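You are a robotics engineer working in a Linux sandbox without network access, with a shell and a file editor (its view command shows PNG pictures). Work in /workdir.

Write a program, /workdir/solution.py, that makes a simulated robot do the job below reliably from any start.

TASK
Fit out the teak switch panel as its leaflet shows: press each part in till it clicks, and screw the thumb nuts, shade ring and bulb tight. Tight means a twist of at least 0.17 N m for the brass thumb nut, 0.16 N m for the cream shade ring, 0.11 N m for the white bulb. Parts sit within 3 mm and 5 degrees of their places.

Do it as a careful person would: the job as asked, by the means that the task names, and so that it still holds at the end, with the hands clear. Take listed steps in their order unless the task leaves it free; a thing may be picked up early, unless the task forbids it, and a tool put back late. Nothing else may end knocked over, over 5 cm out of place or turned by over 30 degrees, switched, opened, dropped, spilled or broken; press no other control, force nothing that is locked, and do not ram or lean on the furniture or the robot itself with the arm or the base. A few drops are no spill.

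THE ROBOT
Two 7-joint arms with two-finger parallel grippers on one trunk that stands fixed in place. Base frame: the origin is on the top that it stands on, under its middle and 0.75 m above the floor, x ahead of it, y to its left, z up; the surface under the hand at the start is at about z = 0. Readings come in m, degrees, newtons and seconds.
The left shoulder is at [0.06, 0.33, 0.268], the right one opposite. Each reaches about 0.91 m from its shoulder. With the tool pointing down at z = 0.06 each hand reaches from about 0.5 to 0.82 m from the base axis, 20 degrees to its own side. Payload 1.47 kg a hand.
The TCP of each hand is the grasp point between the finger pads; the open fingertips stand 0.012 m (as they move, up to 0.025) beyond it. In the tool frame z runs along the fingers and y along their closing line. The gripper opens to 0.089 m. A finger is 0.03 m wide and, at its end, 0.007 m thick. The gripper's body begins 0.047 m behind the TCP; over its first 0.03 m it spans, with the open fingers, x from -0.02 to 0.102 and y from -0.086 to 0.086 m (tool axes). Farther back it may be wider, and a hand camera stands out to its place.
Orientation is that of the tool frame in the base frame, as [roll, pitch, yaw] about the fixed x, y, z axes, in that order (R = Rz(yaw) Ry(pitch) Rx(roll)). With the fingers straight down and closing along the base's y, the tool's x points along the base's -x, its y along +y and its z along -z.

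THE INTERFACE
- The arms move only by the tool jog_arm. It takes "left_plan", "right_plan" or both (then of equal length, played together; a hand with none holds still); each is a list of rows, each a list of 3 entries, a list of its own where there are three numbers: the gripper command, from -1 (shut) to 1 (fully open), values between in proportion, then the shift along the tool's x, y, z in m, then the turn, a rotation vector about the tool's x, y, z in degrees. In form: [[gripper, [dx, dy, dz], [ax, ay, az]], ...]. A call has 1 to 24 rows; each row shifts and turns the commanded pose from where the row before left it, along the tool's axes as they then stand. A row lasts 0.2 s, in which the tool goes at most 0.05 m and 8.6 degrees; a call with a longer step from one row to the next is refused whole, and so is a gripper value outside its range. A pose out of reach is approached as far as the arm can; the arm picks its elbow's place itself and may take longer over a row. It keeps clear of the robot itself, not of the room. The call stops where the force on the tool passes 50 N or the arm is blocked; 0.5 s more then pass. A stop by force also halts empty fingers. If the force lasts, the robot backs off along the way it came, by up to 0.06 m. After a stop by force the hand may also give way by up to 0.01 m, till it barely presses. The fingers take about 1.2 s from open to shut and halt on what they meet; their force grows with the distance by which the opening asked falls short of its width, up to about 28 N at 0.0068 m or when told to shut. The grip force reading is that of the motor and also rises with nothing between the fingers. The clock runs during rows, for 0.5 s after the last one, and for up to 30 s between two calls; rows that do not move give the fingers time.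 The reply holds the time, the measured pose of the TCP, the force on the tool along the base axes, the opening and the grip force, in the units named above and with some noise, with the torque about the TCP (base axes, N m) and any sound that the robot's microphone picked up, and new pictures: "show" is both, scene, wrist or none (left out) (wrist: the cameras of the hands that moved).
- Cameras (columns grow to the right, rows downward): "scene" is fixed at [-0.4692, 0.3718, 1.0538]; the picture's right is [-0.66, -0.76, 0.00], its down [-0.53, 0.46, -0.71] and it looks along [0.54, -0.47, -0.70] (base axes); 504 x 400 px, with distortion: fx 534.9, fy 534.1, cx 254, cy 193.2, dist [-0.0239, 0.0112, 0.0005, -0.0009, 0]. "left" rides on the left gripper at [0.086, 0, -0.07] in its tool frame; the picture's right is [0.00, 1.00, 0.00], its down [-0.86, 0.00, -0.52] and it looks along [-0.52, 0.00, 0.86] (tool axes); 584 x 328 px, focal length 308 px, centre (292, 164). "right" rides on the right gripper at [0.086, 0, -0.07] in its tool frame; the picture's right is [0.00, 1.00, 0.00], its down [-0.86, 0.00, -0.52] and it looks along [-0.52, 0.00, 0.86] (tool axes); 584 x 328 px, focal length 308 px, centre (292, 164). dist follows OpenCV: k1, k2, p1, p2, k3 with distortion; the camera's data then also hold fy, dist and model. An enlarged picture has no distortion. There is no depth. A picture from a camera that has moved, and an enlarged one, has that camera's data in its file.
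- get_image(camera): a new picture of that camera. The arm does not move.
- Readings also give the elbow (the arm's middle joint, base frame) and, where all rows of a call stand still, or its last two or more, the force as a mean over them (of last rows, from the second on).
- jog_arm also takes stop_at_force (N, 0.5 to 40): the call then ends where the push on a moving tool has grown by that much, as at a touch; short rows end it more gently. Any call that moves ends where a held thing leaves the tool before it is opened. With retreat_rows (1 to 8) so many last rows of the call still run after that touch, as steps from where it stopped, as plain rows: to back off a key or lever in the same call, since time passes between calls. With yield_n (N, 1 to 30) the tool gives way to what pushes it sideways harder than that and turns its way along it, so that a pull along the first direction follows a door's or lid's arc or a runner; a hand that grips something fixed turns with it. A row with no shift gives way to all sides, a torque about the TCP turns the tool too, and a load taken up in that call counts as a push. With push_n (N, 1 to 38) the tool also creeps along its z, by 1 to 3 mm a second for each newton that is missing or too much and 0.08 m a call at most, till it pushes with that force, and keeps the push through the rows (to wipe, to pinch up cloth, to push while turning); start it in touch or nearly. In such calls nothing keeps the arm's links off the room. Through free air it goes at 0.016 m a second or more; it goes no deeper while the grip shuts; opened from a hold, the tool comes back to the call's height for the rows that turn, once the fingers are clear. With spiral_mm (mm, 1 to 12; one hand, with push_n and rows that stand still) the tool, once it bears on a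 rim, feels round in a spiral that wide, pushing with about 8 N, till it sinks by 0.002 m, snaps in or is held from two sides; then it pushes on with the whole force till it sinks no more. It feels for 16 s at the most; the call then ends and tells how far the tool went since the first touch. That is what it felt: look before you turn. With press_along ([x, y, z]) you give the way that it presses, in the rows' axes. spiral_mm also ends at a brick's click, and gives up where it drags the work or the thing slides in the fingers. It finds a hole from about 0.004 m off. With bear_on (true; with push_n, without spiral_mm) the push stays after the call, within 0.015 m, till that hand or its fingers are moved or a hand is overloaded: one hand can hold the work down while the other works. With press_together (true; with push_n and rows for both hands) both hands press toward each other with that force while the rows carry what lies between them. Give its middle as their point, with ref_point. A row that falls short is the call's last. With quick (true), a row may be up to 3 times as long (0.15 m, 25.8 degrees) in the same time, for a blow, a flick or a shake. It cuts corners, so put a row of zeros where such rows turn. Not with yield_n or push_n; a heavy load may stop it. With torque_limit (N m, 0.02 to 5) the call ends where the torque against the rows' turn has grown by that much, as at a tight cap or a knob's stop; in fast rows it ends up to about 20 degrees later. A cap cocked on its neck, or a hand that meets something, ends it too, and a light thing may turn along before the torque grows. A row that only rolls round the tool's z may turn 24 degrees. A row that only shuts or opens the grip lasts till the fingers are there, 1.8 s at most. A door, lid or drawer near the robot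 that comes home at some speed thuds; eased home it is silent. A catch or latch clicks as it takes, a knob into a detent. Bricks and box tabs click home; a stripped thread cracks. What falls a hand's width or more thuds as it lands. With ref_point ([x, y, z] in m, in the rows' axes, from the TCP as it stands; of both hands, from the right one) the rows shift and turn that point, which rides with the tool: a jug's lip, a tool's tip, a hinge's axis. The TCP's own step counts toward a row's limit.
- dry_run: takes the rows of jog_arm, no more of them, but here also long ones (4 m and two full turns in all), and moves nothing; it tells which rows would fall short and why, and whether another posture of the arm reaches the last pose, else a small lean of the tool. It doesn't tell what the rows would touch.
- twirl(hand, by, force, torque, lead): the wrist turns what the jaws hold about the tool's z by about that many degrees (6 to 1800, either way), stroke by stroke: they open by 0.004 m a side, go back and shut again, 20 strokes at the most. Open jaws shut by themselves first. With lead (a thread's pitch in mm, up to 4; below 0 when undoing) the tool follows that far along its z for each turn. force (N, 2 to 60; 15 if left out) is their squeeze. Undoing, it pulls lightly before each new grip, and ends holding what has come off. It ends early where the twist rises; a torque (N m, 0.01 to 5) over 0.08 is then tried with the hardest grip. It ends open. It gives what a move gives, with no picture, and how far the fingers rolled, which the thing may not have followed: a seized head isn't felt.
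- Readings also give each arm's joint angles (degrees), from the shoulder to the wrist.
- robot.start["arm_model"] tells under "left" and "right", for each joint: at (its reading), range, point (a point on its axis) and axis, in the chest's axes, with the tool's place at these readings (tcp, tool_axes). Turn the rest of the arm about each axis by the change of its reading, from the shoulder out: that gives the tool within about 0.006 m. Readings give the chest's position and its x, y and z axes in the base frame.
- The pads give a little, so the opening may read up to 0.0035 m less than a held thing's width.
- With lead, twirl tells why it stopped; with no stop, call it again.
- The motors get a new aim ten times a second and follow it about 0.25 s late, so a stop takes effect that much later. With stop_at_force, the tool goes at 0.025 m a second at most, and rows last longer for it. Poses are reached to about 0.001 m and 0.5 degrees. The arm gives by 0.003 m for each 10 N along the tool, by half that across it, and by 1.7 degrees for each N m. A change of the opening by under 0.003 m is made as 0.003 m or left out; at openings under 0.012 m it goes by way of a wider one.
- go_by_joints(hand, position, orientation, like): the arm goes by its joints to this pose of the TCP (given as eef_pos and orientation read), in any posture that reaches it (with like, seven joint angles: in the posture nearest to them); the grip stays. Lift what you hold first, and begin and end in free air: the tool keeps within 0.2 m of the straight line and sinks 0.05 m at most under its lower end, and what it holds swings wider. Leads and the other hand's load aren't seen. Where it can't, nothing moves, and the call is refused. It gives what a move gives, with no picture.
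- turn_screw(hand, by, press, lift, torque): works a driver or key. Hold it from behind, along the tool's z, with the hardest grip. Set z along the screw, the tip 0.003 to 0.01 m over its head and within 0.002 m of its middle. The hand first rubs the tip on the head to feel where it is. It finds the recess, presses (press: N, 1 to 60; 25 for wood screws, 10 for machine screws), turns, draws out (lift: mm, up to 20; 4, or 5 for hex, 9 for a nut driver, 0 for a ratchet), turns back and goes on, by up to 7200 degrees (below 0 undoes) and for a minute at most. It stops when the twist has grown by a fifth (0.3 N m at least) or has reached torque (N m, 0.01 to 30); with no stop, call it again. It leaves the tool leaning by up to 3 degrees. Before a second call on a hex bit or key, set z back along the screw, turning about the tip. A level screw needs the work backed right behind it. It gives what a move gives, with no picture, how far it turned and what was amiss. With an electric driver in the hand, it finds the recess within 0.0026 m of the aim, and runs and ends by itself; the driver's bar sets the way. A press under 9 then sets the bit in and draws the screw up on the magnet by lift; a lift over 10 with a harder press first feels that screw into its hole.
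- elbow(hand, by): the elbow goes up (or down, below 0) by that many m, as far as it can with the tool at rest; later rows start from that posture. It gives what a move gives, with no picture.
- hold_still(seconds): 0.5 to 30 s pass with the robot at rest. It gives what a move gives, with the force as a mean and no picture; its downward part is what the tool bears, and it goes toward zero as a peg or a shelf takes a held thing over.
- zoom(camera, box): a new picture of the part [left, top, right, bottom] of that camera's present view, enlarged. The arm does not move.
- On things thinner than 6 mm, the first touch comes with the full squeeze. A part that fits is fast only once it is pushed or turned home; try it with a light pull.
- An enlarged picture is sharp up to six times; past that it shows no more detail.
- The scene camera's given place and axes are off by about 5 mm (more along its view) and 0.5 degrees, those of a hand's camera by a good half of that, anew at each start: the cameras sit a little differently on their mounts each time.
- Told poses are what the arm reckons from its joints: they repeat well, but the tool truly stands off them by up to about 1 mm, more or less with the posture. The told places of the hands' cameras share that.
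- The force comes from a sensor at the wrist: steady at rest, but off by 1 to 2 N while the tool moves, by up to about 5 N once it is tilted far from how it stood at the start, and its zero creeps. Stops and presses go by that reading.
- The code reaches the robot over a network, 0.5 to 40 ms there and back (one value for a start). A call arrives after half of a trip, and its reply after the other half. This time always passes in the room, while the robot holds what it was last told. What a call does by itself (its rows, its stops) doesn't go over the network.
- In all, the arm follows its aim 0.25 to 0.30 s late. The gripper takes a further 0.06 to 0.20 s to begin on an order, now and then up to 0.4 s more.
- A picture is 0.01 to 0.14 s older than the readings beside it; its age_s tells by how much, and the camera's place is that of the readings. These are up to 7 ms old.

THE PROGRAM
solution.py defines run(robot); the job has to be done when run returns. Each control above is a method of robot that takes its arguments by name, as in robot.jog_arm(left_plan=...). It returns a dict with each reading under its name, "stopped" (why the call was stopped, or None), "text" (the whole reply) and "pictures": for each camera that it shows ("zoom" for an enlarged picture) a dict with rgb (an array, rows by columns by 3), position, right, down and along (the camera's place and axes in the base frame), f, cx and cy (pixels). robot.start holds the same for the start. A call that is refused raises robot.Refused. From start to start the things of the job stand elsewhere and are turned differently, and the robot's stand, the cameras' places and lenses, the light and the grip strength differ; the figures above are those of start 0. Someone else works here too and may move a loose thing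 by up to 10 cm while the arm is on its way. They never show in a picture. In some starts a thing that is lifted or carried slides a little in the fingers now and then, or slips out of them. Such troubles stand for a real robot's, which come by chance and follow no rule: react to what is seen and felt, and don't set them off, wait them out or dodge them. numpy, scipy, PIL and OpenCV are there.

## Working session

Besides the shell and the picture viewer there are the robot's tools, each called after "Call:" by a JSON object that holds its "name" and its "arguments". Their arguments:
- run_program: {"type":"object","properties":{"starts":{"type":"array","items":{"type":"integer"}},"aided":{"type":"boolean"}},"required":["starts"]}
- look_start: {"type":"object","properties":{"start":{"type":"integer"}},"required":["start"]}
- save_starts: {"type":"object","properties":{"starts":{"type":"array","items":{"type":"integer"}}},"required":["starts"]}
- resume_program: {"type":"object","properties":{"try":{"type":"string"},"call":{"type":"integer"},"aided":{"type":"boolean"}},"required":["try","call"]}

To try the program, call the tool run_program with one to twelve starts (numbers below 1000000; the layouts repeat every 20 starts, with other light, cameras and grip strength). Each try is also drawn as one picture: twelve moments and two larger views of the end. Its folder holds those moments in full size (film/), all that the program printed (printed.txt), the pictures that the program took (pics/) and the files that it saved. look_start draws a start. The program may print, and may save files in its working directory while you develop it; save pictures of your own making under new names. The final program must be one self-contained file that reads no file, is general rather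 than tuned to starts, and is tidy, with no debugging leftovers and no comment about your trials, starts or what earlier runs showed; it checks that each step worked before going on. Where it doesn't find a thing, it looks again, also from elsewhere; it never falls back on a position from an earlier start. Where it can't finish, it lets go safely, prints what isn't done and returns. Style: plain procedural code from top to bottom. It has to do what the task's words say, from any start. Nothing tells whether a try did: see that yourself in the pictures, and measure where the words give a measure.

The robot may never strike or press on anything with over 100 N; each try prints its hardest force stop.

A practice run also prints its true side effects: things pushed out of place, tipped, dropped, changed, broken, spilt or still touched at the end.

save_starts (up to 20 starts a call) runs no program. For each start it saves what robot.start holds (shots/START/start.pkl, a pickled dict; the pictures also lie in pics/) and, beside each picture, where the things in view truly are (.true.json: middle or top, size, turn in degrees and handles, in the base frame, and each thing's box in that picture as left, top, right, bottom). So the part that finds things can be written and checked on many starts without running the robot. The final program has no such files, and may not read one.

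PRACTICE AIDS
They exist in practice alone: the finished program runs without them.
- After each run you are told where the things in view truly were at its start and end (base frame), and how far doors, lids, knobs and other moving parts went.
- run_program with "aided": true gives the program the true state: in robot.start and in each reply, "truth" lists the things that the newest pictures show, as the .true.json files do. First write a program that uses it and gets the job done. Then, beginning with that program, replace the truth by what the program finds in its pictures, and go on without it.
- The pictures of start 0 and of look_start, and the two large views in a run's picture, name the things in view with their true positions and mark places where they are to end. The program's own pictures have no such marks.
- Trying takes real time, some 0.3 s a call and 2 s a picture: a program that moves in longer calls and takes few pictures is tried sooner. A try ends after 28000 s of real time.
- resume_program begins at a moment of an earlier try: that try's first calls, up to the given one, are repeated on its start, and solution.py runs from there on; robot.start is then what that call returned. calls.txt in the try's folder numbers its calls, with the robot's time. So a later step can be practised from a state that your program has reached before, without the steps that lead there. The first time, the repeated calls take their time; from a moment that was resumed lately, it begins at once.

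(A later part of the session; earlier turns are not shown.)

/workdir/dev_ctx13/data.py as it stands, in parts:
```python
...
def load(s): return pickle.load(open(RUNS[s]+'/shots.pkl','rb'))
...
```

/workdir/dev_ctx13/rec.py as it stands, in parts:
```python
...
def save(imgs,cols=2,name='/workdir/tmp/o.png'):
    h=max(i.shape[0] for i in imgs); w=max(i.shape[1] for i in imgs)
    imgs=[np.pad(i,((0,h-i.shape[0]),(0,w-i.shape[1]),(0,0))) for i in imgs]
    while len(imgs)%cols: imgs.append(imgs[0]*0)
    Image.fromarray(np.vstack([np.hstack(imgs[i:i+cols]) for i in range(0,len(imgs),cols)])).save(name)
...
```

Call:
{"name": "run_program", "arguments": {"starts": [218,201,184,188,191,192,193,195,196,199,203,209], "aided": false}}

```text
start 218: the program ran to its end; ended at 2179 s after 1416 calls; force stops 0; side effects: none; picture: runs/054_start218/film.png
truly, at the start (base frame, m): teak board middle [0.296, -0.252, 0.034], turned -94.0 degrees; cream cover strip middle [0.444, -0.301, 0.005], turned 88.0 degrees; red indicator module middle [0.009, -0.165, 0.022], turned 72.0 degrees; white switch module middle [0.411, 0.062, 0.022], turned -141.0 degrees; brown switch module middle [0.105, 0.005, 0.022], turned 134.0 degrees; white switch module middle [0.257, 0.188, 0.022], turned -68.0 degrees; brass thumb nut middle [0.38, -0.006, 0.009], turned -148.0 degrees; brass thumb nut middle [0.248, 0.268, 0.009], turned -82.0 degrees; porcelain fuse carrier middle [0.336, 0.05, 0.022], turned 74.0 degrees; porcelain fuse carrier middle [0.443, 0.176, 0.022], turned 177.0 degrees; white socket module middle [0.322, -0.628, 0.015], turned 104.0 degrees; brown socket module middle [0.072, -0.535, 0.015], turned -157.0 degrees; black charger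 middle [0.154, -0.679, 0.011], turned -135.0 degrees; green night light middle [0.477, -0.376, 0.02], turned -22.0 degrees; grey regulator module middle [0.455, -0.655, 0.021], turned 105.0 degrees; black regulator knob middle [0.278, -0.547, 0.01], turned -44.0 degrees
truly, at the end (base frame, m): teak board middle [0.296, -0.252, 0.034], turned -94.0 degrees; cream cover strip middle [0.253, -0.219, 0.051], turned 86.0 degrees; red indicator module middle [0.26, -0.132, 0.037], turned -94.0 degrees; white switch module middle [0.258, -0.161, 0.037], turned -94.0 degrees; white switch module middle [0.252, -0.248, 0.037], turned 86.0 degrees; brown switch module middle [0.249, -0.276, 0.037], turned 87.0 degrees; white switch module middle [0.256, -0.19, 0.037], turned -93.0 degrees; brown switch module middle [0.254, -0.219, 0.037], turned -94.0 degrees; black bell push module middle [0.248, -0.305, 0.037], turned -94.0 degrees; brass thumb nut middle [0.261, -0.106, 0.065], turned 155.0 degrees; brass thumb nut middle [0.245, -0.331, 0.065], turned -80.0 degrees; porcelain fuse carrier middle [0.344, -0.12, 0.038], turned -94.0 degrees; porcelain fuse carrier middle [0.341, -0.16, 0.038], turned -94.0 degrees; white socket module middle [0.337, -0.216, 0.031], turned -94.0 degrees; brown socket module middle [0.332, -0.28, 0.031], turned -94.0 degrees; black charger middle [0.337, -0.216, 0.06], turned -94.0 degrees
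fuse carrier: the fuse carrier didn't come up
night light: the part has slid too far for its seat
All parts are fitted.

start 201: the program ran to its end; ended at 2017 s after 1336 calls; force stops 0; side effects: none; picture: runs/054_start201/film.png
truly, at the start (base frame, m): teak board middle [0.263, -0.018, 0.034], turned -92.0 degrees; cream cover strip middle [0.411, -0.073, 0.005], turned -81.0 degrees; red indicator module middle [0.177, 0.194, 0.022], turned -161.0 degrees; white switch module middle [0.452, 0.373, 0.022], turned -123.0 degrees; white switch module middle [0.094, -0.012, 0.022], turned 26.0 degrees; brown switch module middle [0.314, 0.236, 0.022], turned 90.0 degrees; white switch module middle [0.293, 0.288, 0.022], turned -94.0 degrees; brown switch module middle [0.427, 0.265, 0.022], turned 94.0 degrees; black bell push module middle [0.179, 0.265, 0.022], turned 110.0 degrees; brass thumb nut middle [0.387, 0.33, 0.009], turned -172.0 degrees; brass thumb nut middle [0.448, 0.19, 0.009], turned 56.0 degrees; porcelain fuse carrier middle [0.267, 0.389, 0.022], turned 140.0 degrees; porcelain fuse carrier middle [0.185, 0.444, 0.022], turned -68.0 degrees; white socket module middle [0.256, -0.399, 0.015], turned 162.0 degrees; brown socket module middle [0.126, -0.103, 0.015], turned 20.0 degrees; black charger middle [0.514, -0.314, 0.011], turned 165.0 degrees
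truly, at the end (base frame, m): teak board middle [0.263, -0.017, 0.034], turned -92.0 degrees; cream cover strip middle [0.219, 0.014, 0.051], turned -92.0 degrees; red indicator module middle [0.222, 0.101, 0.037], turned -92.0 degrees; white switch module middle [0.218, -0.015, 0.037], turned 88.0 degrees; white switch module middle [0.22, 0.043, 0.038], turned -92.0 degrees; brown switch module middle [0.219, 0.014, 0.037], turned 88.0 degrees; white switch module middle [0.221, 0.072, 0.037], turned -92.0 degrees; brown switch module middle [0.217, -0.044, 0.037], turned 89.0 degrees; black bell push module middle [0.216, -0.073, 0.037], turned -92.0 degrees; brass thumb nut middle [0.222, 0.127, 0.065], turned 165.0 degrees; brass thumb nut middle [0.215, -0.099, 0.065], turned -123.0 degrees; porcelain fuse carrier middle [0.305, 0.116, 0.038], turned 88.0 degrees; porcelain fuse carrier middle [0.304, 0.076, 0.038], turned 88.0 degrees; white socket module middle [0.302, 0.02, 0.031], turned -92.0 degrees; brown socket module middle [0.3, -0.044, 0.031], turned 88.0 degrees; black charger middle [0.302, 0.019, 0.06], turned -92.0 degrees
bell module: the fingers didn't get the bell module
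All parts are fitted.

start 184: the program ran to its end; ended at 2227 s after 1523 calls; force stops 0; side effects: none; picture: runs/054_start184/film.png
truly, at the start (base frame, m): teak board middle [0.269, -0.022, 0.034], turned -92.0 degrees; cream cover strip middle [0.44, -0.02, 0.005], turned -92.0 degrees; red indicator module middle [0.082, 0.245, 0.022], turned 32.0 degrees; white switch module middle [0.09, 0.051, 0.022], turned 47.0 degrees; white switch module middle [0.534, 0.204, 0.022], turned 76.0 degrees; brown switch module middle [0.262, 0.212, 0.022], turned 105.0 degrees; white switch module middle [0.188, 0.185, 0.022], turned -67.0 degrees; brown switch module middle [0.176, 0.33, 0.022], turned 171.0 degrees; black bell push module middle [0.338, 0.303, 0.022], turned -75.0 degrees; brass thumb nut middle [0.395, 0.16, 0.009], turned -43.0 degrees; brass thumb nut middle [0.418, 0.235, 0.009], turned -38.0 degrees; porcelain fuse carrier middle [0.167, 0.413, 0.022], turned -121.0 degrees; porcelain fuse carrier middle [0.244, 0.281, 0.022], turned 30.0 degrees; white socket module middle [0.29, -0.451, 0.015], turned -140.0 degrees; brown socket module middle [0.23, -0.307, 0.015], turned -38.0 degrees; black charger middle [0.071, -0.223, 0.011], turned -156.0 degrees
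truly, at the end (base frame, m): teak board middle [0.268, -0.021, 0.034], turned -92.0 degrees; cream cover strip middle [0.224, 0.01, 0.051], turned 88.0 degrees; red indicator module middle [0.228, 0.098, 0.037], turned 88.0 degrees; white switch module middle [0.224, -0.018, 0.038], turned -92.0 degrees; white switch module middle [0.227, 0.069, 0.037], turned -92.0 degrees; brown switch module middle [0.223, -0.047, 0.038], turned 87.0 degrees; white switch module middle [0.226, 0.04, 0.038], turned -93.0 degrees; brown switch module middle [0.225, 0.011, 0.037], turned 87.0 degrees; black bell push module middle [0.221, -0.076, 0.038], turned -92.0 degrees; brass thumb nut middle [0.229, 0.124, 0.065], turned -92.0 degrees; brass thumb nut middle [0.22, -0.102, 0.065], turned -90.0 degrees; porcelain fuse carrier middle [0.311, 0.072, 0.038], turned 88.0 degrees; porcelain fuse carrier middle [0.312, 0.112, 0.038], turned 88.0 degrees; white socket module middle [0.308, 0.015, 0.031], turned -92.0 degrees; brown socket module middle [0.305, -0.049, 0.031], turned 88.0 degrees; black charger middle [0.308, 0.016, 0.06], turned -92.0 degrees
red module: the arm was stopped on its way
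red module: the fingers didn't get the red module
regulator: the part isn't seen between the fingers
All parts are fitted.

start 188: the program ran to its end; ended at 2339 s after 1596 calls; force stops 0; side effects: none; picture: runs/054_start188/film.png
truly, at the start (base frame, m): teak board middle [0.285, -0.097, 0.034], turned -91.0 degrees; cream cover strip middle [0.425, -0.07, 0.005], turned -90.0 degrees; red indicator module middle [0.414, 0.21, 0.022], turned -128.0 degrees; white switch module middle [0.237, 0.265, 0.022], turned 158.0 degrees; white switch module middle [0.246, 0.421, 0.022], turned -2.0 degrees; brown switch module middle [0.004, 0.089, 0.022], turned 1.0 degrees; white switch module middle [0.409, 0.315, 0.022], turned -177.0 degrees; brown switch module middle [0.345, 0.354, 0.022], turned 159.0 degrees; black bell push module middle [0.183, 0.343, 0.022], turned -7.0 degrees; brass thumb nut middle [0.511, 0.182, 0.009], turned -16.0 degrees; brass thumb nut middle [0.301, 0.206, 0.009], turned -15.0 degrees; porcelain fuse carrier middle [0.362, 0.115, 0.022], turned -117.0 degrees; porcelain fuse carrier middle [0.207, 0.118, 0.022], turned -151.0 degrees; green night light middle [0.413, -0.161, 0.041], turned 122.0 degrees; black regulator knob middle [0.521, -0.47, 0.01], turned -37.0 degrees; white bulb middle [0.054, -0.2, 0.039], turned 45.0 degrees
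truly, at the end (base frame, m): teak board middle [0.284, -0.098, 0.034], turned -91.0 degrees; cream cover strip middle [0.239, -0.067, 0.051], turned -91.0 degrees; red indicator module middle [0.241, 0.02, 0.037], turned -91.0 degrees; white switch module middle [0.241, -0.009, 0.037], turned -91.0 degrees; white switch module middle [0.239, -0.096, 0.037], turned -91.0 degrees; brown switch module middle [0.24, -0.067, 0.037], turned -91.0 degrees; white switch module middle [0.24, -0.038, 0.037], turned -91.0 degrees; brown switch module middle [0.239, -0.125, 0.037], turned 89.0 degrees; black bell push module middle [0.238, -0.154, 0.038], turned -91.0 degrees; brass thumb nut middle [0.238, -0.18, 0.065], turned -107.0 degrees; brass thumb nut middle [0.241, 0.046, 0.065], turned 21.0 degrees; porcelain fuse carrier middle [0.324, 0.037, 0.038], turned -91.0 degrees; porcelain fuse carrier middle [0.324, -0.003, 0.038], turned 89.0 degrees; white socket module middle [0.322, -0.06, 0.031], turned -91.0 degrees; brown socket module middle [0.321, -0.124, 0.031], turned -91.0 degrees; black charger middle [0.322, -0.06, 0.06], turned -91.0 degrees
white module: the fingers didn't get the white module
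thumb nut: the part isn't seen between the fingers
white socket: the arm was stopped on its way
All parts are fitted.

start 191: the program ran to its end; ended at 2336 s after 1599 calls; force stops 0; side effects: none; picture: runs/054_start191/film.png
truly, at the start (base frame, m): teak board middle [0.257, -0.354, 0.034], turned -88.0 degrees; cream cover strip middle [0.393, -0.325, 0.005], turned 89.0 degrees; red indicator module middle [0.386, 0.085, 0.022], turned -131.0 degrees; white switch module middle [0.201, -0.086, 0.022], turned 67.0 degrees; brown switch module middle [0.526, 0.054, 0.022], turned 144.0 degrees; white switch module middle [0.347, -0.119, 0.022], turned 39.0 degrees; brown switch module middle [0.262, -0.023, 0.022], turned -103.0 degrees; black bell push module middle [0.177, 0.046, 0.022], turned -56.0 degrees; brass thumb nut middle [0.457, -0.106, 0.009], turned -12.0 degrees; brass thumb nut middle [0.514, -0.034, 0.009], turned 77.0 degrees; porcelain fuse carrier middle [0.366, -0.033, 0.022], turned 133.0 degrees; white socket module middle [0.123, -0.648, 0.015], turned 160.0 degrees; brown socket module middle [0.022, -0.677, 0.015], turned 29.0 degrees; black charger middle [0.516, -0.655, 0.011], turned -136.0 degrees; green night light middle [0.363, -0.613, 0.031], turned 110.0 degrees; grey regulator module middle [0.079, -0.472, 0.021], turned 112.0 degrees
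truly, at the end (base frame, m): teak board middle [0.267, -0.356, 0.034], turned -86.0 degrees; cream cover strip middle [0.22, -0.33, 0.051], turned 94.0 degrees; red indicator module middle [0.214, -0.243, 0.037], turned 94.0 degrees; white switch module middle [0.216, -0.271, 0.037], turned 94.0 degrees; white switch module middle [0.222, -0.358, 0.038], turned -85.0 degrees; brown switch module middle [0.224, -0.387, 0.037], turned -86.0 degrees; white switch module middle [0.218, -0.3, 0.037], turned 94.0 degrees; brown switch module middle [0.22, -0.329, 0.037], turned -86.0 degrees; black bell push module middle [0.226, -0.416, 0.037], turned -86.0 degrees; brass thumb nut middle [0.212, -0.217, 0.065], turned -9.0 degrees; brass thumb nut middle [0.228, -0.442, 0.065], turned 95.0 degrees; porcelain fuse carrier middle [0.295, -0.219, 0.038], turned -85.0 degrees; porcelain fuse carrier middle [0.298, -0.259, 0.038], turned 94.0 degrees; white socket module middle [0.302, -0.315, 0.031], turned -85.0 degrees; brown socket module middle [0.306, -0.379, 0.031], turned 94.0 degrees; black charger middle [0.302, -0.315, 0.06], turned -85.0 degrees
cover strip: the fingers met something at the cover strip
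thumb nut: the part isn't seen between the fingers
thumb nut: the thumb nut didn't come up
All parts are fitted.

start 192: the program ran to its end; ended at 1982 s after 1298 calls; force stops 0; side effects: none; picture: runs/054_start192/film.png
truly, at the start (base frame, m): teak board middle [0.282, -0.125, 0.034], turned -89.0 degrees; cream cover strip middle [0.421, -0.098, 0.005], turned -88.0 degrees; red indicator module middle [0.261, 0.088, 0.022], turned 55.0 degrees; white switch module middle [0.483, 0.095, 0.022], turned 104.0 degrees; white switch module middle [0.473, 0.179, 0.022], turned 28.0 degrees; brown switch module middle [0.341, 0.328, 0.022], turned -70.0 degrees; brown switch module middle [0.412, 0.061, 0.022], turned -99.0 degrees; black bell push module middle [0.171, 0.179, 0.022], turned 94.0 degrees; brass thumb nut middle [0.212, 0.298, 0.009], turned -83.0 degrees; brass thumb nut middle [0.203, 0.118, 0.009], turned -50.0 degrees; porcelain fuse carrier middle [0.411, 0.206, 0.022], turned -2.0 degrees; porcelain fuse carrier middle [0.105, 0.106, 0.022], turned 12.0 degrees; white socket module middle [0.492, -0.42, 0.015], turned -6.0 degrees; brown socket module middle [0.495, -0.516, 0.015], turned -40.0 degrees; black charger middle [0.453, -0.235, 0.018], turned 148.0 degrees; green night light middle [0.177, -0.472, 0.031], turned 20.0 degrees
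truly, at the end (base frame, m): teak board middle [0.282, -0.125, 0.034], turned -89.0 degrees; cream cover strip middle [0.236, -0.095, 0.051], turned -89.0 degrees; red indicator module middle [0.235, -0.008, 0.037], turned 91.0 degrees; white switch module middle [0.236, -0.037, 0.037], turned 91.0 degrees; white switch module middle [0.236, -0.066, 0.038], turned -89.0 degrees; brown switch module middle [0.238, -0.153, 0.037], turned -89.0 degrees; white switch module middle [0.237, -0.124, 0.038], turned -89.0 degrees; brown switch module middle [0.236, -0.095, 0.037], turned -89.0 degrees; black bell push module middle [0.238, -0.182, 0.038], turned 91.0 degrees; brass thumb nut middle [0.238, -0.208, 0.065], turned -100.0 degrees; brass thumb nut middle [0.234, 0.018, 0.065], turned -8.0 degrees; porcelain fuse carrier middle [0.318, 0.011, 0.038], turned -89.0 degrees; porcelain fuse carrier middle [0.318, -0.029, 0.038], turned -89.0 degrees; white socket module middle [0.319, -0.086, 0.031], turned -89.0 degrees; brown socket module middle [0.32, -0.15, 0.031], turned 91.0 degrees; black charger middle [0.319, -0.086, 0.06], turned -89.0 degrees
cover strip: the fingers didn't get the charger
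cover strip: the fingers didn't get the charger
All parts are fitted.

start 193: the program ran to its end; ended at 2034 s after 1330 calls; force stops 0; side effects: none; picture: runs/054_start193/film.png
truly, at the start (base frame, m): teak board middle [0.292, -0.222, 0.034], turned -87.0 degrees; cream cover strip middle [0.425, -0.22, 0.005], turned -90.0 degrees; red indicator module middle [0.129, 0.208, 0.022], turned 120.0 degrees; white switch module middle [0.261, 0.114, 0.022], turned -66.0 degrees; white switch module middle [0.37, 0.106, 0.022], turned -26.0 degrees; brown switch module middle [0.18, 0.149, 0.022], turned -85.0 degrees; brown switch module middle [0.222, 0.2, 0.022], turned -120.0 degrees; black bell push module middle [0.196, 0.001, 0.022], turned 3.0 degrees; brass thumb nut middle [0.084, -0.158, 0.009], turned -74.0 degrees; porcelain fuse carrier middle [0.105, -0.012, 0.022], turned -102.0 degrees; porcelain fuse carrier middle [0.381, 0.034, 0.022], turned -174.0 degrees; white socket module middle [0.159, -0.605, 0.015], turned 165.0 degrees; brown socket module middle [0.343, -0.65, 0.015], turned -174.0 degrees; black charger middle [0.255, -0.683, 0.011], turned 79.0 degrees; green night light middle [0.514, -0.534, 0.031], turned 109.0 degrees; grey regulator module middle [0.063, -0.475, 0.021], turned 49.0 degrees
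truly, at the end (base frame, m): teak board middle [0.292, -0.221, 0.034], turned -87.0 degrees; cream cover strip middle [0.246, -0.193, 0.051], turned -87.0 degrees; red indicator module middle [0.242, -0.106, 0.037], turned -87.0 degrees; white switch module middle [0.245, -0.164, 0.037], turned -87.0 degrees; white switch module middle [0.243, -0.135, 0.037], turned 93.0 degrees; brown switch module middle [0.249, -0.251, 0.037], turned -87.0 degrees; white switch module middle [0.248, -0.222, 0.037], turned 92.0 degrees; brown switch module middle [0.246, -0.193, 0.037], turned -87.0 degrees; black bell push module middle [0.25, -0.28, 0.037], turned -88.0 degrees; brass thumb nut middle [0.252, -0.306, 0.065], turned 59.0 degrees; brass thumb nut middle [0.24, -0.08, 0.065], turned 114.0 degrees; porcelain fuse carrier middle [0.326, -0.124, 0.038], turned -87.0 degrees; porcelain fuse carrier middle [0.324, -0.084, 0.038], turned 93.0 degrees; white socket module middle [0.328, -0.181, 0.031], turned -87.0 degrees; brown socket module middle [0.332, -0.245, 0.031], turned -87.0 degrees; black charger middle [0.328, -0.18, 0.06], turned -87.0 degrees
white module: the fingers didn't get the white module
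All parts are fitted.

start 195: the program ran to its end; ended at 1870 s after 1189 calls; force stops 0; side effects: none; picture: runs/054_start195/film.png
truly, at the start (base frame, m): teak board middle [0.281, -0.299, 0.034], turned 89.0 degrees; cream cover strip middle [0.422, -0.278, 0.005], turned -91.0 degrees; red indicator module middle [0.169, -0.01, 0.022], turned -47.0 degrees; white switch module middle [0.45, -0.062, 0.022], turned -16.0 degrees; brown switch module middle [0.393, 0.084, 0.022], turned 106.0 degrees; white switch module middle [0.228, 0.125, 0.022], turned -93.0 degrees; black bell push module middle [0.254, 0.035, 0.022], turned -114.0 degrees; brass thumb nut middle [0.228, -0.08, 0.009], turned -119.0 degrees; brass thumb nut middle [0.569, -0.012, 0.009], turned 49.0 degrees; porcelain fuse carrier middle [0.08, -0.066, 0.022], turned -134.0 degrees; porcelain fuse carrier middle [0.362, -0.038, 0.022], turned -137.0 degrees; white socket module middle [0.096, -0.606, 0.015], turned 71.0 degrees; brown socket module middle [0.348, -0.557, 0.015], turned -73.0 degrees; black charger middle [0.23, -0.54, 0.011], turned 11.0 degrees; green night light middle [0.437, -0.39, 0.041], turned -78.0 degrees; grey regulator module middle [0.299, -0.747, 0.021], turned -88.0 degrees
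truly, at the end (base frame, m): teak board middle [0.28, -0.298, 0.034], turned 89.0 degrees; cream cover strip middle [0.325, -0.33, 0.051], turned -91.0 degrees; red indicator module middle [0.323, -0.416, 0.037], turned 89.0 degrees; white switch module middle [0.325, -0.358, 0.038], turned 88.0 degrees; white switch module middle [0.324, -0.387, 0.038], turned -91.0 degrees; brown switch module middle [0.325, -0.329, 0.038], turned -91.0 degrees; white switch module middle [0.326, -0.3, 0.038], turned 89.0 degrees; brown switch module middle [0.326, -0.271, 0.037], turned 89.0 degrees; black bell push module middle [0.327, -0.242, 0.037], turned -91.0 degrees; brass thumb nut middle [0.322, -0.442, 0.065], turned 164.0 degrees; brass thumb nut middle [0.327, -0.216, 0.065], turned -94.0 degrees; porcelain fuse carrier middle [0.241, -0.393, 0.038], turned -91.0 degrees; porcelain fuse carrier middle [0.24, -0.433, 0.038], turned 89.0 degrees; white socket module middle [0.242, -0.336, 0.031], turned -91.0 degrees; brown socket module middle [0.243, -0.272, 0.031], turned 89.0 degrees; black charger middle [0.242, -0.336, 0.06], turned -91.0 degrees
All parts are fitted.

start 196: the program ran to its end; ended at 1910 s after 1299 calls; force stops 0; side effects: none; picture: runs/054_start196/film.png
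truly, at the start (base frame, m): teak board middle [0.277, -0.258, 0.034], turned -89.0 degrees; cream cover strip middle [0.425, -0.197, 0.005], turned -93.0 degrees; red indicator module middle [0.052, -0.242, 0.022], turned 46.0 degrees; white switch module middle [0.436, 0.117, 0.022], turned -77.0 degrees; white switch module middle [0.059, 0.151, 0.022], turned -39.0 degrees; brown switch module middle [0.365, 0.089, 0.022], turned 85.0 degrees; white switch module middle [0.295, -0.02, 0.022], turned -15.0 degrees; brown switch module middle [0.124, 0.225, 0.022], turned 129.0 degrees; black bell push module middle [0.423, 0.024, 0.022], turned 68.0 degrees; brass thumb nut middle [0.61, 0.018, 0.009], turned -67.0 degrees; brass thumb nut middle [0.271, 0.203, 0.009], turned -57.0 degrees; porcelain fuse carrier middle [0.16, 0.013, 0.022], turned 82.0 degrees; porcelain fuse carrier middle [0.238, 0.072, 0.022], turned -144.0 degrees; white socket module middle [0.13, -0.223, 0.015], turned -13.0 degrees; brown socket module middle [0.479, -0.517, 0.015], turned 42.0 degrees; black charger middle [0.36, -0.574, 0.011], turned -174.0 degrees
truly, at the end (base frame, m): teak board middle [0.278, -0.258, 0.034], turned -88.0 degrees; cream cover strip middle [0.232, -0.23, 0.051], turned -88.0 degrees; red indicator module middle [0.23, -0.143, 0.037], turned -89.0 degrees; white switch module middle [0.231, -0.201, 0.037], turned -88.0 degrees; white switch module middle [0.233, -0.259, 0.037], turned 91.0 degrees; brown switch module middle [0.232, -0.23, 0.037], turned 92.0 degrees; white switch module middle [0.23, -0.172, 0.037], turned 92.0 degrees; brown switch module middle [0.234, -0.288, 0.037], turned -88.0 degrees; black bell push module middle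 [0.234, -0.317, 0.037], turned 92.0 degrees; brass thumb nut middle [0.229, -0.117, 0.065], turned 148.0 degrees; brass thumb nut middle [0.235, -0.343, 0.065], turned -73.0 degrees; porcelain fuse carrier middle [0.312, -0.122, 0.038], turned 92.0 degrees; porcelain fuse carrier middle [0.313, -0.162, 0.038], turned -89.0 degrees; white socket module middle [0.315, -0.219, 0.031], turned -88.0 degrees; brown socket module middle [0.316, -0.283, 0.031], turned -88.0 degrees; black charger middle [0.315, -0.219, 0.06], turned -88.0 degrees
All parts are fitted.

start 199: the program ran to its end; ended at 1800 s after 1183 calls; force stops 0; side effects: none; picture: runs/054_start199/film.png
truly, at the start (base frame, m): teak board middle [0.275, -0.35, 0.034], turned -90.0 degrees; cream cover strip middle [0.405, -0.305, 0.005], turned -88.0 degrees; red indicator module middle [0.094, -0.07, 0.022], turned -105.0 degrees; white switch module middle [0.458, 0.002, 0.022], turned -90.0 degrees; white switch module middle [0.291, -0.04, 0.022], turned -79.0 degrees; brown switch module middle [0.354, 0.121, 0.022], turned 124.0 degrees; white switch module middle [0.09, -0.179, 0.022], turned 116.0 degrees; brown switch module middle [0.156, 0.157, 0.022], turned 70.0 degrees; black bell push module middle [0.132, 0.042, 0.022], turned -147.0 degrees; brass thumb nut middle [0.59, -0.033, 0.009], turned 145.0 degrees; brass thumb nut middle [0.307, 0.012, 0.009], turned -104.0 degrees; porcelain fuse carrier middle [0.199, -0.051, 0.022], turned -119.0 degrees; porcelain fuse carrier middle [0.385, -0.087, 0.022], turned 39.0 degrees; white socket module middle [0.282, -0.556, 0.015], turned 174.0 degrees; brown socket module middle [0.301, -0.652, 0.015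], turned -4.0 degrees; black charger middle [0.117, -0.456, 0.011], turned -34.0 degrees
truly, at the end (base frame, m): teak board middle [0.275, -0.349, 0.034], turned -90.0 degrees; cream cover strip middle [0.23, -0.32, 0.051], turned -90.0 degrees; red indicator module middle [0.231, -0.232, 0.037], turned -90.0 degrees; white switch module middle [0.231, -0.261, 0.037], turned -91.0 degrees; white switch module middle [0.231, -0.29, 0.037], turned -90.0 degrees; brown switch module middle [0.231, -0.319, 0.037], turned 90.0 degrees; white switch module middle [0.231, -0.348, 0.037], turned 90.0 degrees; brown switch module middle [0.23, -0.377, 0.037], turned 90.0 degrees; black bell push module middle [0.23, -0.406, 0.037], turned 90.0 degrees; brass thumb nut middle [0.231, -0.206, 0.065], turned -58.0 degrees; brass thumb nut middle [0.23, -0.432, 0.065], turned -178.0 degrees; porcelain fuse carrier middle [0.313, -0.255, 0.039], turned -90.0 degrees; porcelain fuse carrier middle [0.314, -0.215, 0.038], turned 90.0 degrees; white socket module middle [0.313, -0.312, 0.031], turned -90.0 degrees; brown socket module middle [0.313, -0.376, 0.031], turned -90.0 degrees; black charger middle [0.313, -0.312, 0.06], turned -90.0 degrees
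All parts are fitted.

start 203: the program ran to its end; ended at 1864 s after 1222 calls; force stops 0; side effects: none; picture: runs/054_start203/film.png
truly, at the start (base frame, m): teak board middle [0.277, -0.449, 0.034], turned -92.0 degrees; cream cover strip middle [0.42, -0.401, 0.005], turned -92.0 degrees; red indicator module middle [0.167, -0.163, 0.022], turned 153.0 degrees; white switch module middle [0.439, -0.057, 0.022], turned 154.0 degrees; white switch module middle [0.248, -0.127, 0.022], turned -33.0 degrees; brown switch module middle [0.201, -0.01, 0.022], turned 88.0 degrees; brown switch module middle [0.543, -0.199, 0.022], turned -14.0 degrees; black bell push module middle [0.176, -0.088, 0.022], turned -54.0 degrees; brass thumb nut middle [0.112, -0.476, 0.009], turned 153.0 degrees; brass thumb nut middle [0.272, -0.22, 0.009], turned -10.0 degrees; porcelain fuse carrier middle [0.346, -0.058, 0.022], turned -66.0 degrees; porcelain fuse carrier middle [0.362, -0.226, 0.022], turned -39.0 degrees; white socket module middle [0.27, -0.699, 0.015], turned 80.0 degrees; brown socket module middle [0.35, -0.767, 0.015], turned -173.0 degrees; black charger middle [0.412, -0.567, 0.011], turned 79.0 degrees; green night light middle [0.146, -0.562, 0.031], turned 23.0 degrees
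truly, at the end (base frame, m): teak board middle [0.277, -0.45, 0.034], turned -92.0 degrees; cream cover strip middle [0.233, -0.419, 0.051], turned -92.0 degrees; red indicator module middle [0.236, -0.332, 0.037], turned -91.0 degrees; white switch module middle [0.233, -0.448, 0.038], turned 88.0 degrees; white switch module middle [0.235, -0.361, 0.037], turned -91.0 degrees; brown switch module middle [0.232, -0.477, 0.038], turned -92.0 degrees; white switch module middle [0.234, -0.39, 0.037], turned -92.0 degrees; brown switch module middle [0.233, -0.419, 0.038], turned 88.0 degrees; black bell push module middle [0.231, -0.505, 0.037], turned -92.0 degrees; brass thumb nut middle [0.23, -0.531, 0.065], turned 179.0 degrees; brass thumb nut middle [0.236, -0.306, 0.065], turned 44.0 degrees; porcelain fuse carrier middle [0.318, -0.356, 0.038], turned -92.0 degrees; porcelain fuse carrier middle [0.319, -0.316, 0.038], turned -92.0 degrees; white socket module middle [0.316, -0.413, 0.031], turned 88.0 degrees; brown socket module middle [0.314, -0.477, 0.031], turned 88.0 degrees; black charger middle [0.316, -0.413, 0.06], turned -92.0 degrees
red module: the fingers didn't get the red module
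All parts are fitted.

start 209: the program ran to its end; ended at 1733 s after 1113 calls; force stops 0; side effects: none; picture: runs/054_start209/film.png
truly, at the start (base frame, m): teak board middle [0.291, -0.545, 0.034], turned -87.0 degrees; cream cover strip middle [0.432, -0.483, 0.005], turned -89.0 degrees; red indicator module middle [0.012, -0.249, 0.022], turned 170.0 degrees; white switch module middle [0.089, -0.107, 0.022], turned 17.0 degrees; white switch module middle [0.515, -0.242, 0.022], turned -3.0 degrees; brown switch module middle [0.17, -0.366, 0.022], turned -180.0 degrees; white switch module middle [0.451, -0.18, 0.022], turned 158.0 degrees; brown switch module middle [0.249, -0.3, 0.022], turned 18.0 degrees; black bell push module middle [0.362, -0.154, 0.022], turned 10.0 degrees; brass thumb nut middle [0.343, -0.24, 0.009], turned 8.0 degrees; brass thumb nut middle [0.227, -0.21, 0.009], turned -179.0 degrees; porcelain fuse carrier middle [0.025, -0.143, 0.022], turned -88.0 degrees; porcelain fuse carrier middle [0.317, -0.31, 0.022], turned -139.0 degrees; white socket module middle [0.115, -0.566, 0.015], turned 99.0 degrees; brown socket module middle [0.101, -0.807, 0.015], turned -89.0 degrees; black charger middle [0.323, -0.788, 0.011], turned -13.0 degrees
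truly, at the end (base frame, m): teak board middle [0.298, -0.55, 0.034], turned -85.0 degrees; cream cover strip middle [0.251, -0.525, 0.051], turned -85.0 degrees; red indicator module middle [0.243, -0.438, 0.037], turned 95.0 degrees; white switch module middle [0.253, -0.553, 0.037], turned -85.0 degrees; white switch module middle [0.248, -0.496, 0.037], turned 95.0 degrees; brown switch module middle [0.256, -0.582, 0.037], turned 96.0 degrees; white switch module middle [0.245, -0.467, 0.038], turned 95.0 degrees; brown switch module middle [0.251, -0.525, 0.038], turned -85.0 degrees; black bell push module middle [0.259, -0.611, 0.037], turned -86.0 degrees; brass thumb nut middle [0.261, -0.637, 0.065], turned -70.0 degrees; brass thumb nut middle [0.24, -0.412, 0.065], turned 36.0 degrees; porcelain fuse carrier middle [0.327, -0.452, 0.039], turned 95.0 degrees; porcelain fuse carrier middle [0.323, -0.412, 0.038], turned -84.0 degrees; white socket module middle [0.332, -0.509, 0.031], turned 95.0 degrees; brown socket module middle [0.338, -0.573, 0.031], turned -85.0 degrees; black charger middle [0.332, -0.509, 0.06], turned -85.0 degrees
All parts are fitted.
```

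```bash
cd /workdir; cmp solution.py final_b.py && cmp solution.py runs/054_start209/solution.py && echo same; python3 - <<'E'
import glob,os,json
from PIL import Image, ImageDraw
import numpy as np
st=[218,201,184,188,191,192,193,195,196,199,203,209]
out=Image.new('RGB',(4*480,3*400))
for i,s in enumerate(st):
    f=sorted(glob.glob(f'runs/054_start{s}/film/*.png'))[-1]
    im=Image.open(f).convert('RGB').crop((68,0,572,400))
    a=np.asarray(im).astype(int)
    m=(a[...,1]>a[...,0]+25)&(a[...,1]>a[...,2]+15)
    m[:100]=False
    ys,xs=np.nonzero(m)
    cx,cy=(np.median(xs),np.median(ys)) if len(xs) else (252,200)
    c=im.crop((int(cx-108),int(cy-75),int(cx+108),int(cy+105))).resize((480,400),Image.LANCZOS)
    ImageDraw.Draw(c).text((4,4),str(s),fill=(255,255,0))
    out.paste(c,((i%4)*480,(i//4)*400))
out.save('/tmp/last.png')
out=Image.new('RGB',(4*480,3*270))
for i,s in enumerate(st):
    fs=sorted(glob.glob(f'runs/054_start{s}/pics/*.png'),key=lambda f:int(os.path.basename(f).split('_')[0]))
    im=Image.open(fs[-5] if s!=218 else fs[-2]).convert('RGB'); im.thumbnail((480,270))
    ImageDraw.Draw(im).text((4,4),str(s),fill=(255,255,0))
    out.paste(im,((i%4)*480,(i//4)*270))
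out.save('/tmp/last2.png')
E
```

```text
same
```

View /tmp/last.png

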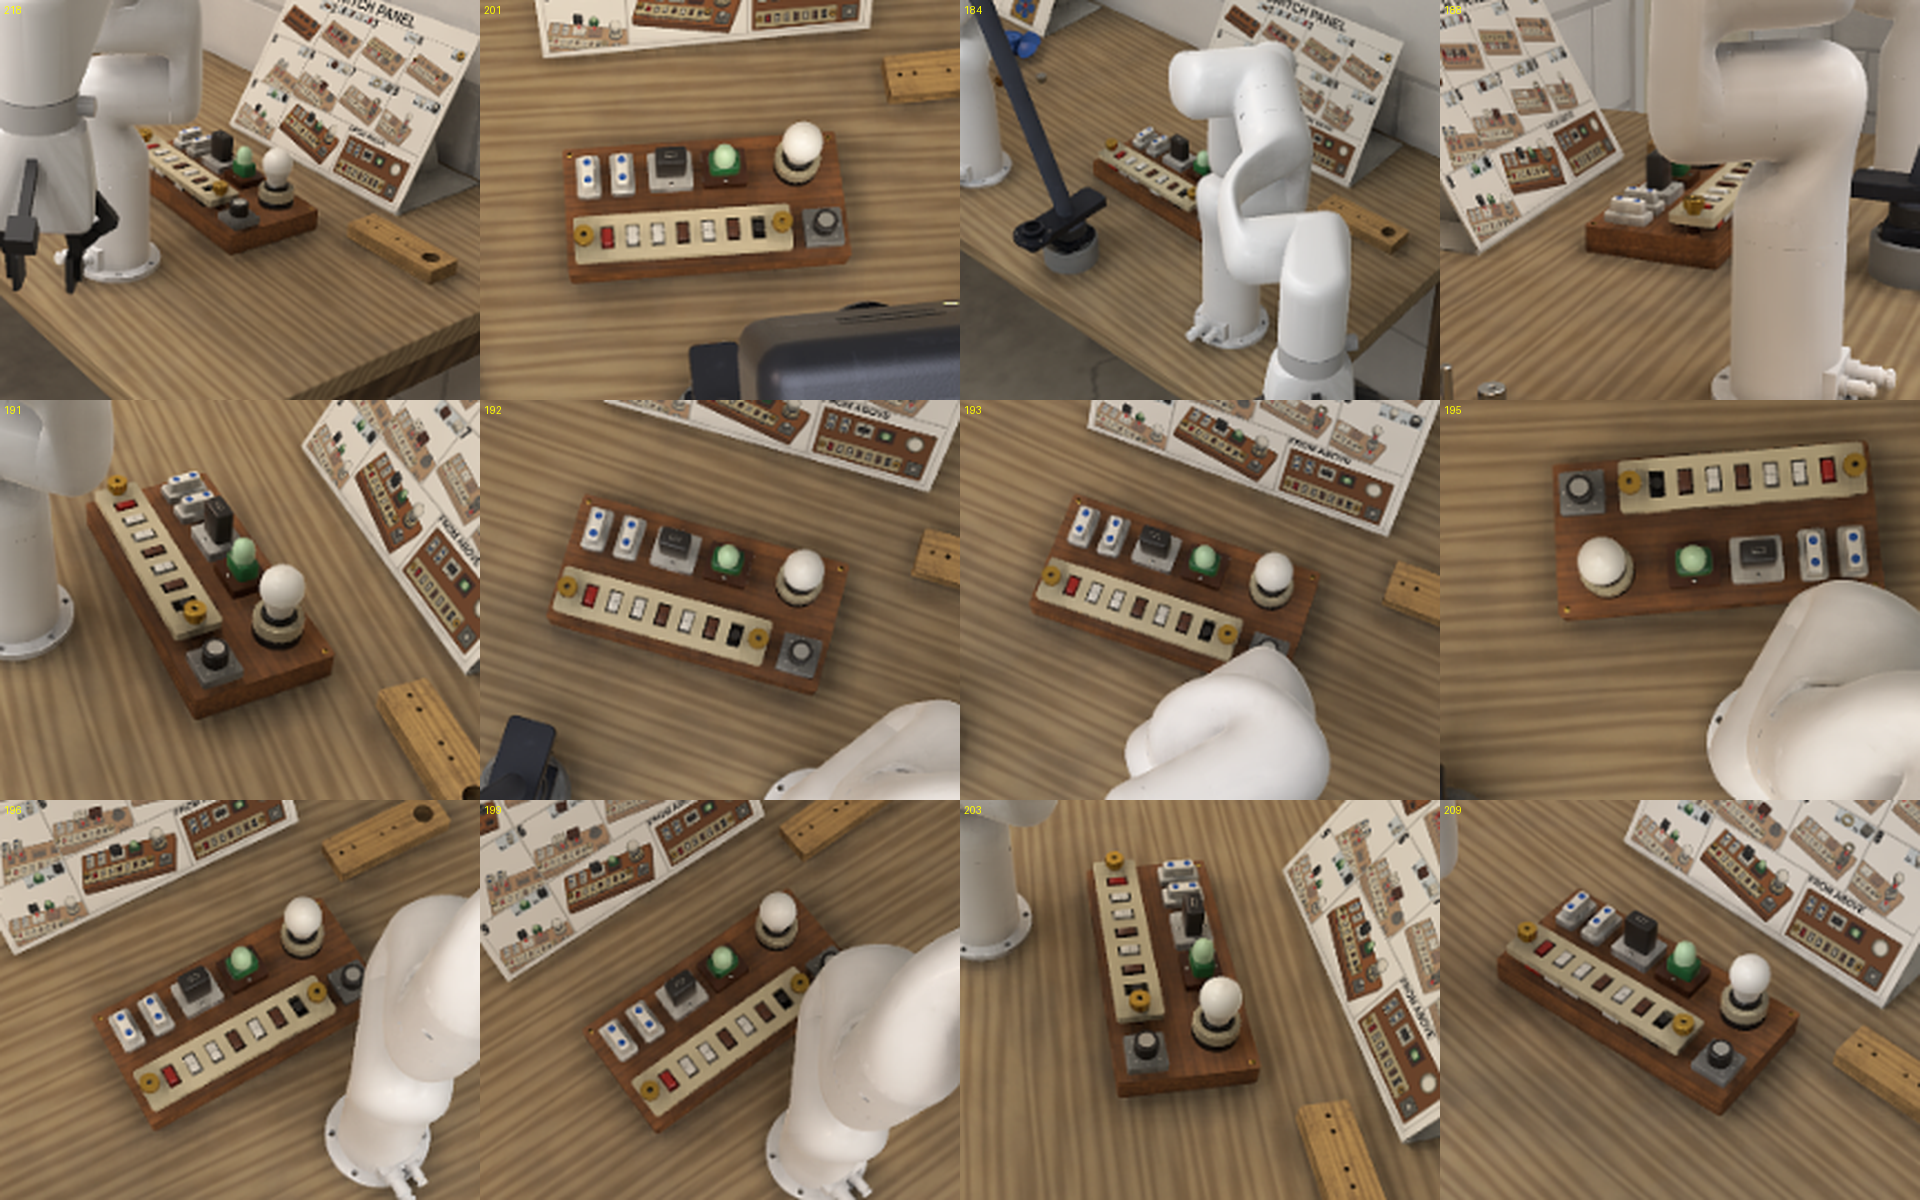

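View /tmp/last2.png

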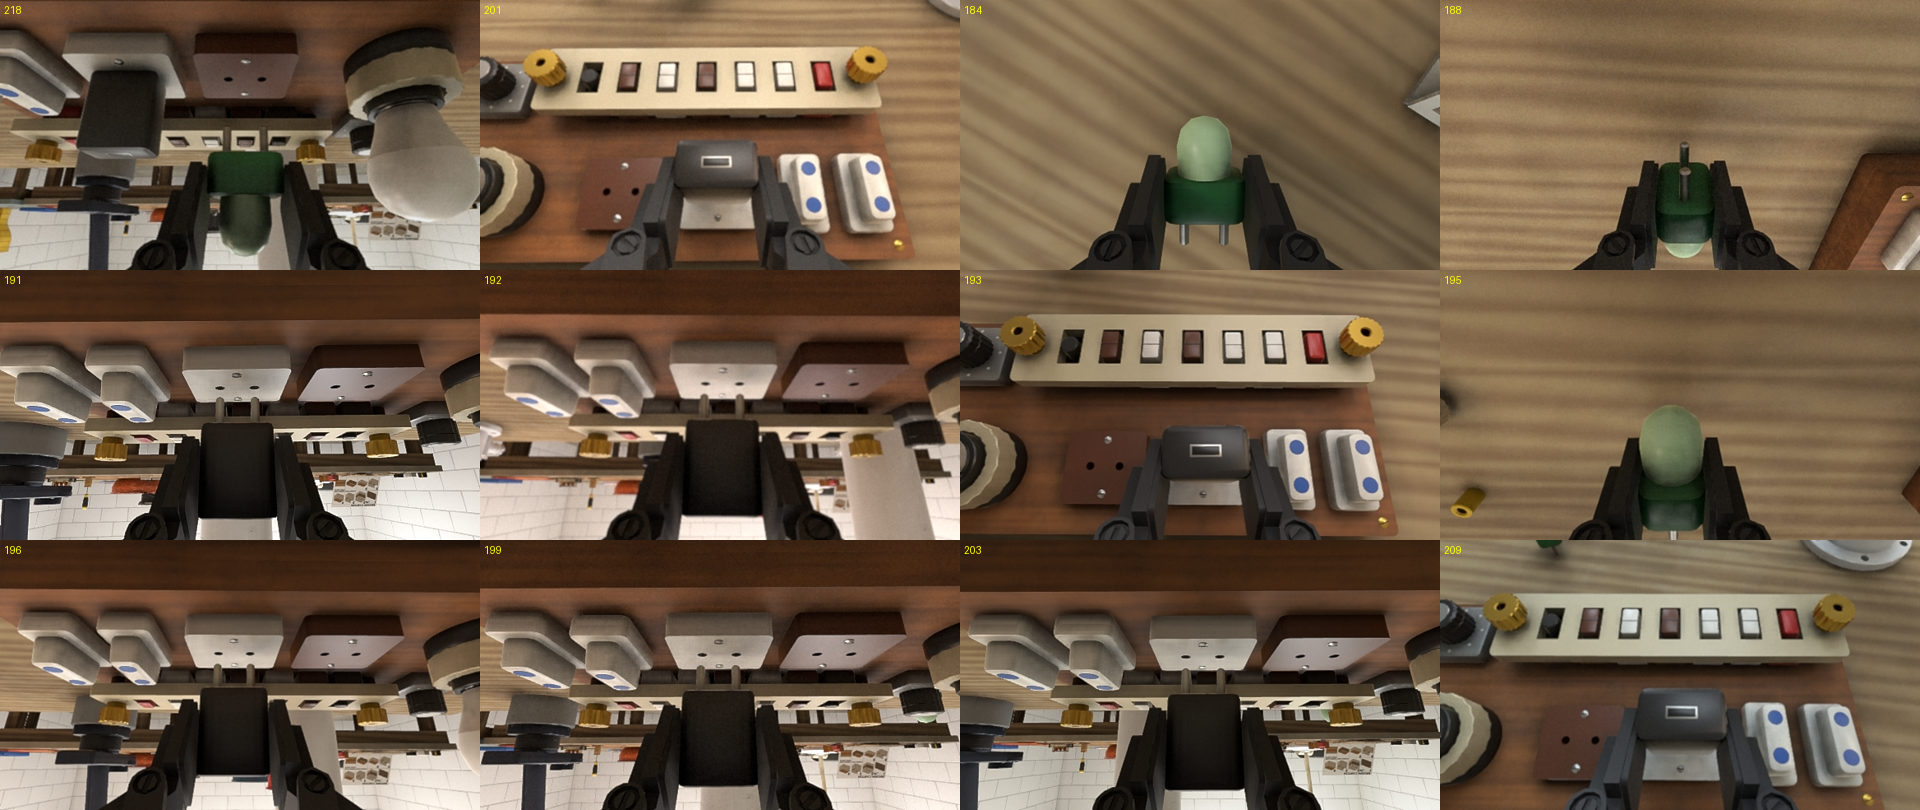

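```bash
cd /workdir; python3 - <<'E'
import glob,os,json
from PIL import Image, ImageDraw
import numpy as np
def pics(s): return sorted(glob.glob(f'runs/054_start{s}/pics/*.png'),key=lambda f:int(os.path.basename(f).split('_')[0]))
out=Image.new('RGB',(4*480,4*270)); k=0
for s in (184,188):
    fs=pics(s)
    # latest pictures that look at the board's bulb end
    b={184:np.array([0.27,-0.14,0.05]),188:np.array([0.285,-0.215,0.05])}[s]
    good=[]
    for f in fs[-40:]:
        j=json.load(open(f[:-3]+'json')); d=b-np.array(j['position']); z=d@j['along']
        if z>0.05 and abs(d@j['right']/z*j['f'])<260 and abs(d@j['down']/z*j['f'])<150: good.append(f)
    for f in good[-4:]:
        im=Image.open(f).convert('RGB'); im.thumbnail((480,270)); ImageDraw.Draw(im).text((4,4),f'{s} {os.path.basename(f)}',fill=(255,255,0))
        out.paste(im,((k%4)*480,(k//4)*270)); k+=1
    k=(k+3)//4*4
# pictures with shut, empty fingers
for s in (218,201,184,188,191,192,193,195,196,199,203,209):
    for f in pics(s):
        a=np.asarray(Image.open(f).convert('L')).astype(float)
        if a.shape!=(328,584): continue
        mid=a[235:320,280:304].mean(); side=min(a[215:240,232:244].mean(),a[215:240,340:352].mean())
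        if mid<38 and side>62 and k<16:
            im=Image.open(f).convert('RGB'); im.thumbnail((480,270)); ImageDraw.Draw(im).text((4,4),f'{s} {os.path.basename(f)}',fill=(255,255,0))
            out.paste(im,((k%4)*480,(k//4)*270)); k+=1; print(s,f)
out.save('/tmp/last.png')
E
```

```text
184 runs/054_start184/pics/1171_zoom.png
184 runs/054_start184/pics/1375_zoom.png
188 runs/054_start188/pics/758_zoom.png
191 runs/054_start191/pics/599_zoom.png
199 runs/054_start199/pics/138_zoom.png
```

View /tmp/last.png

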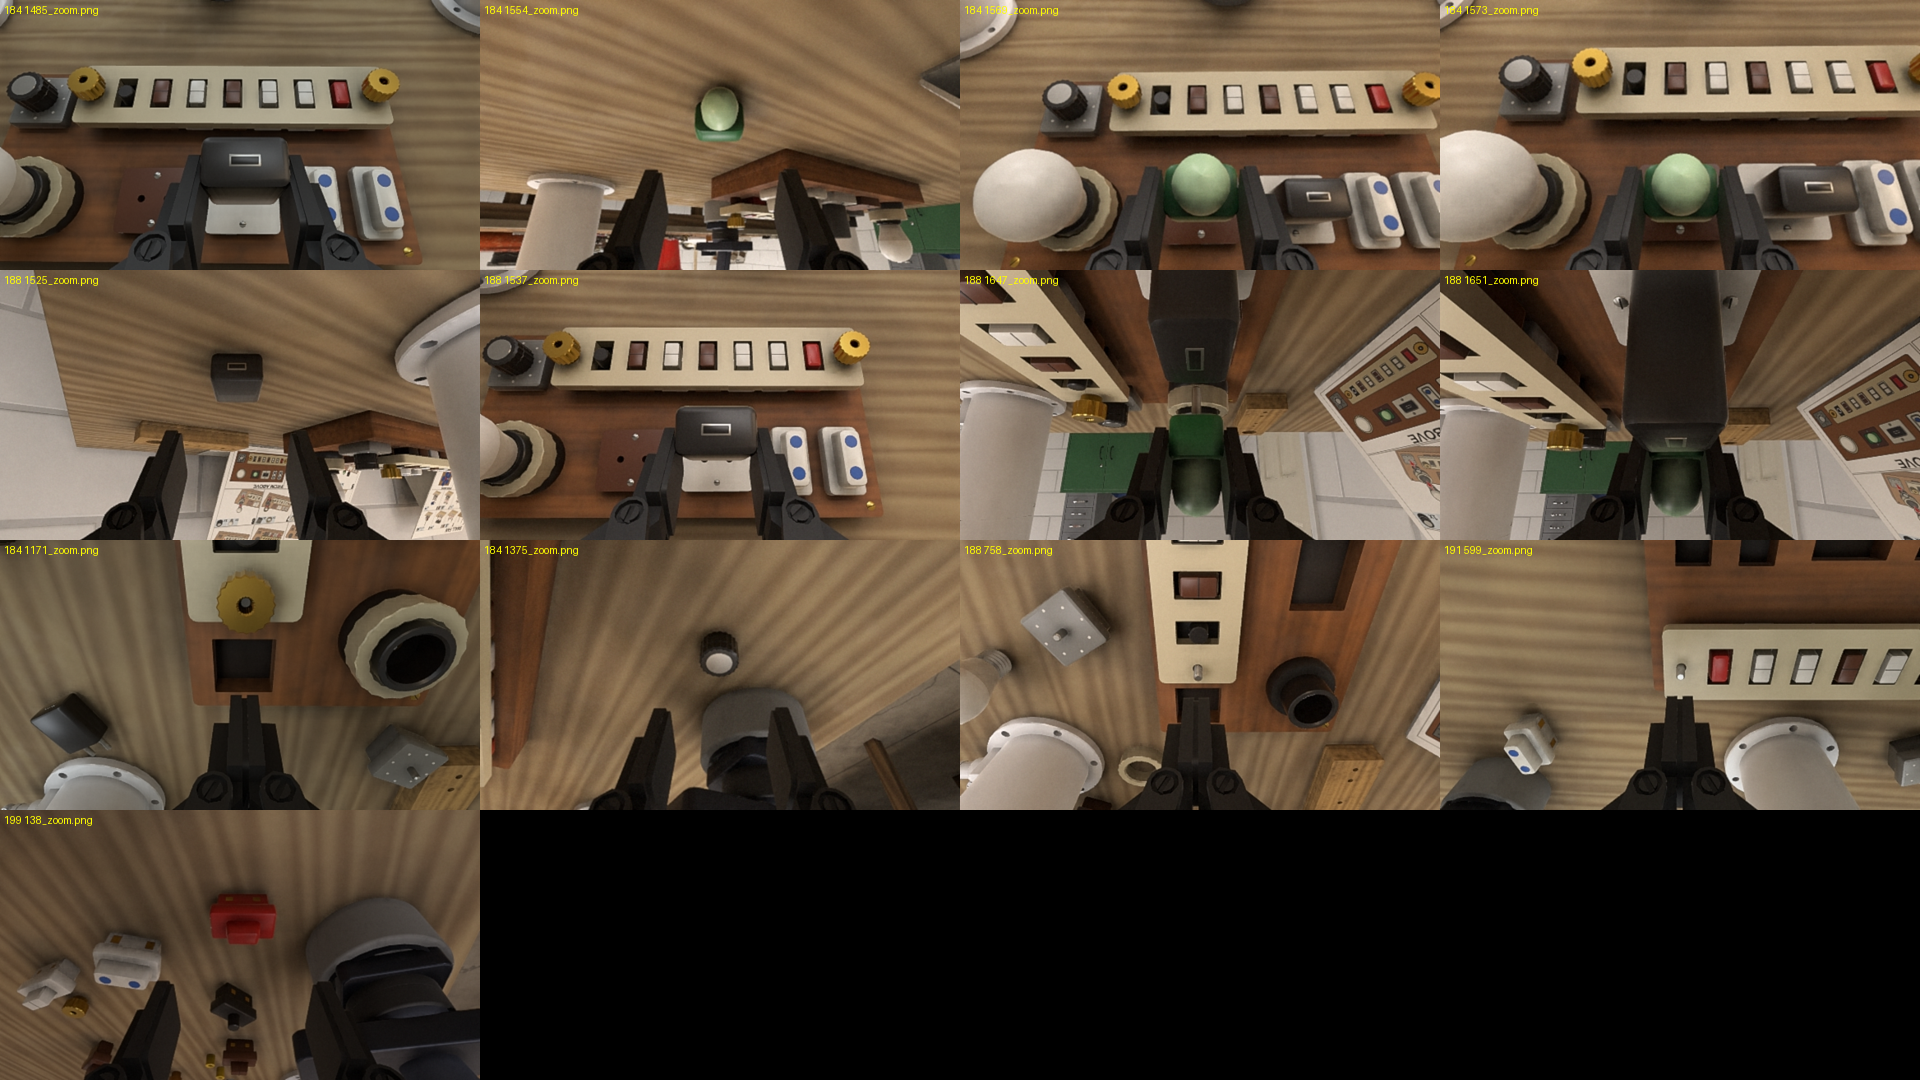

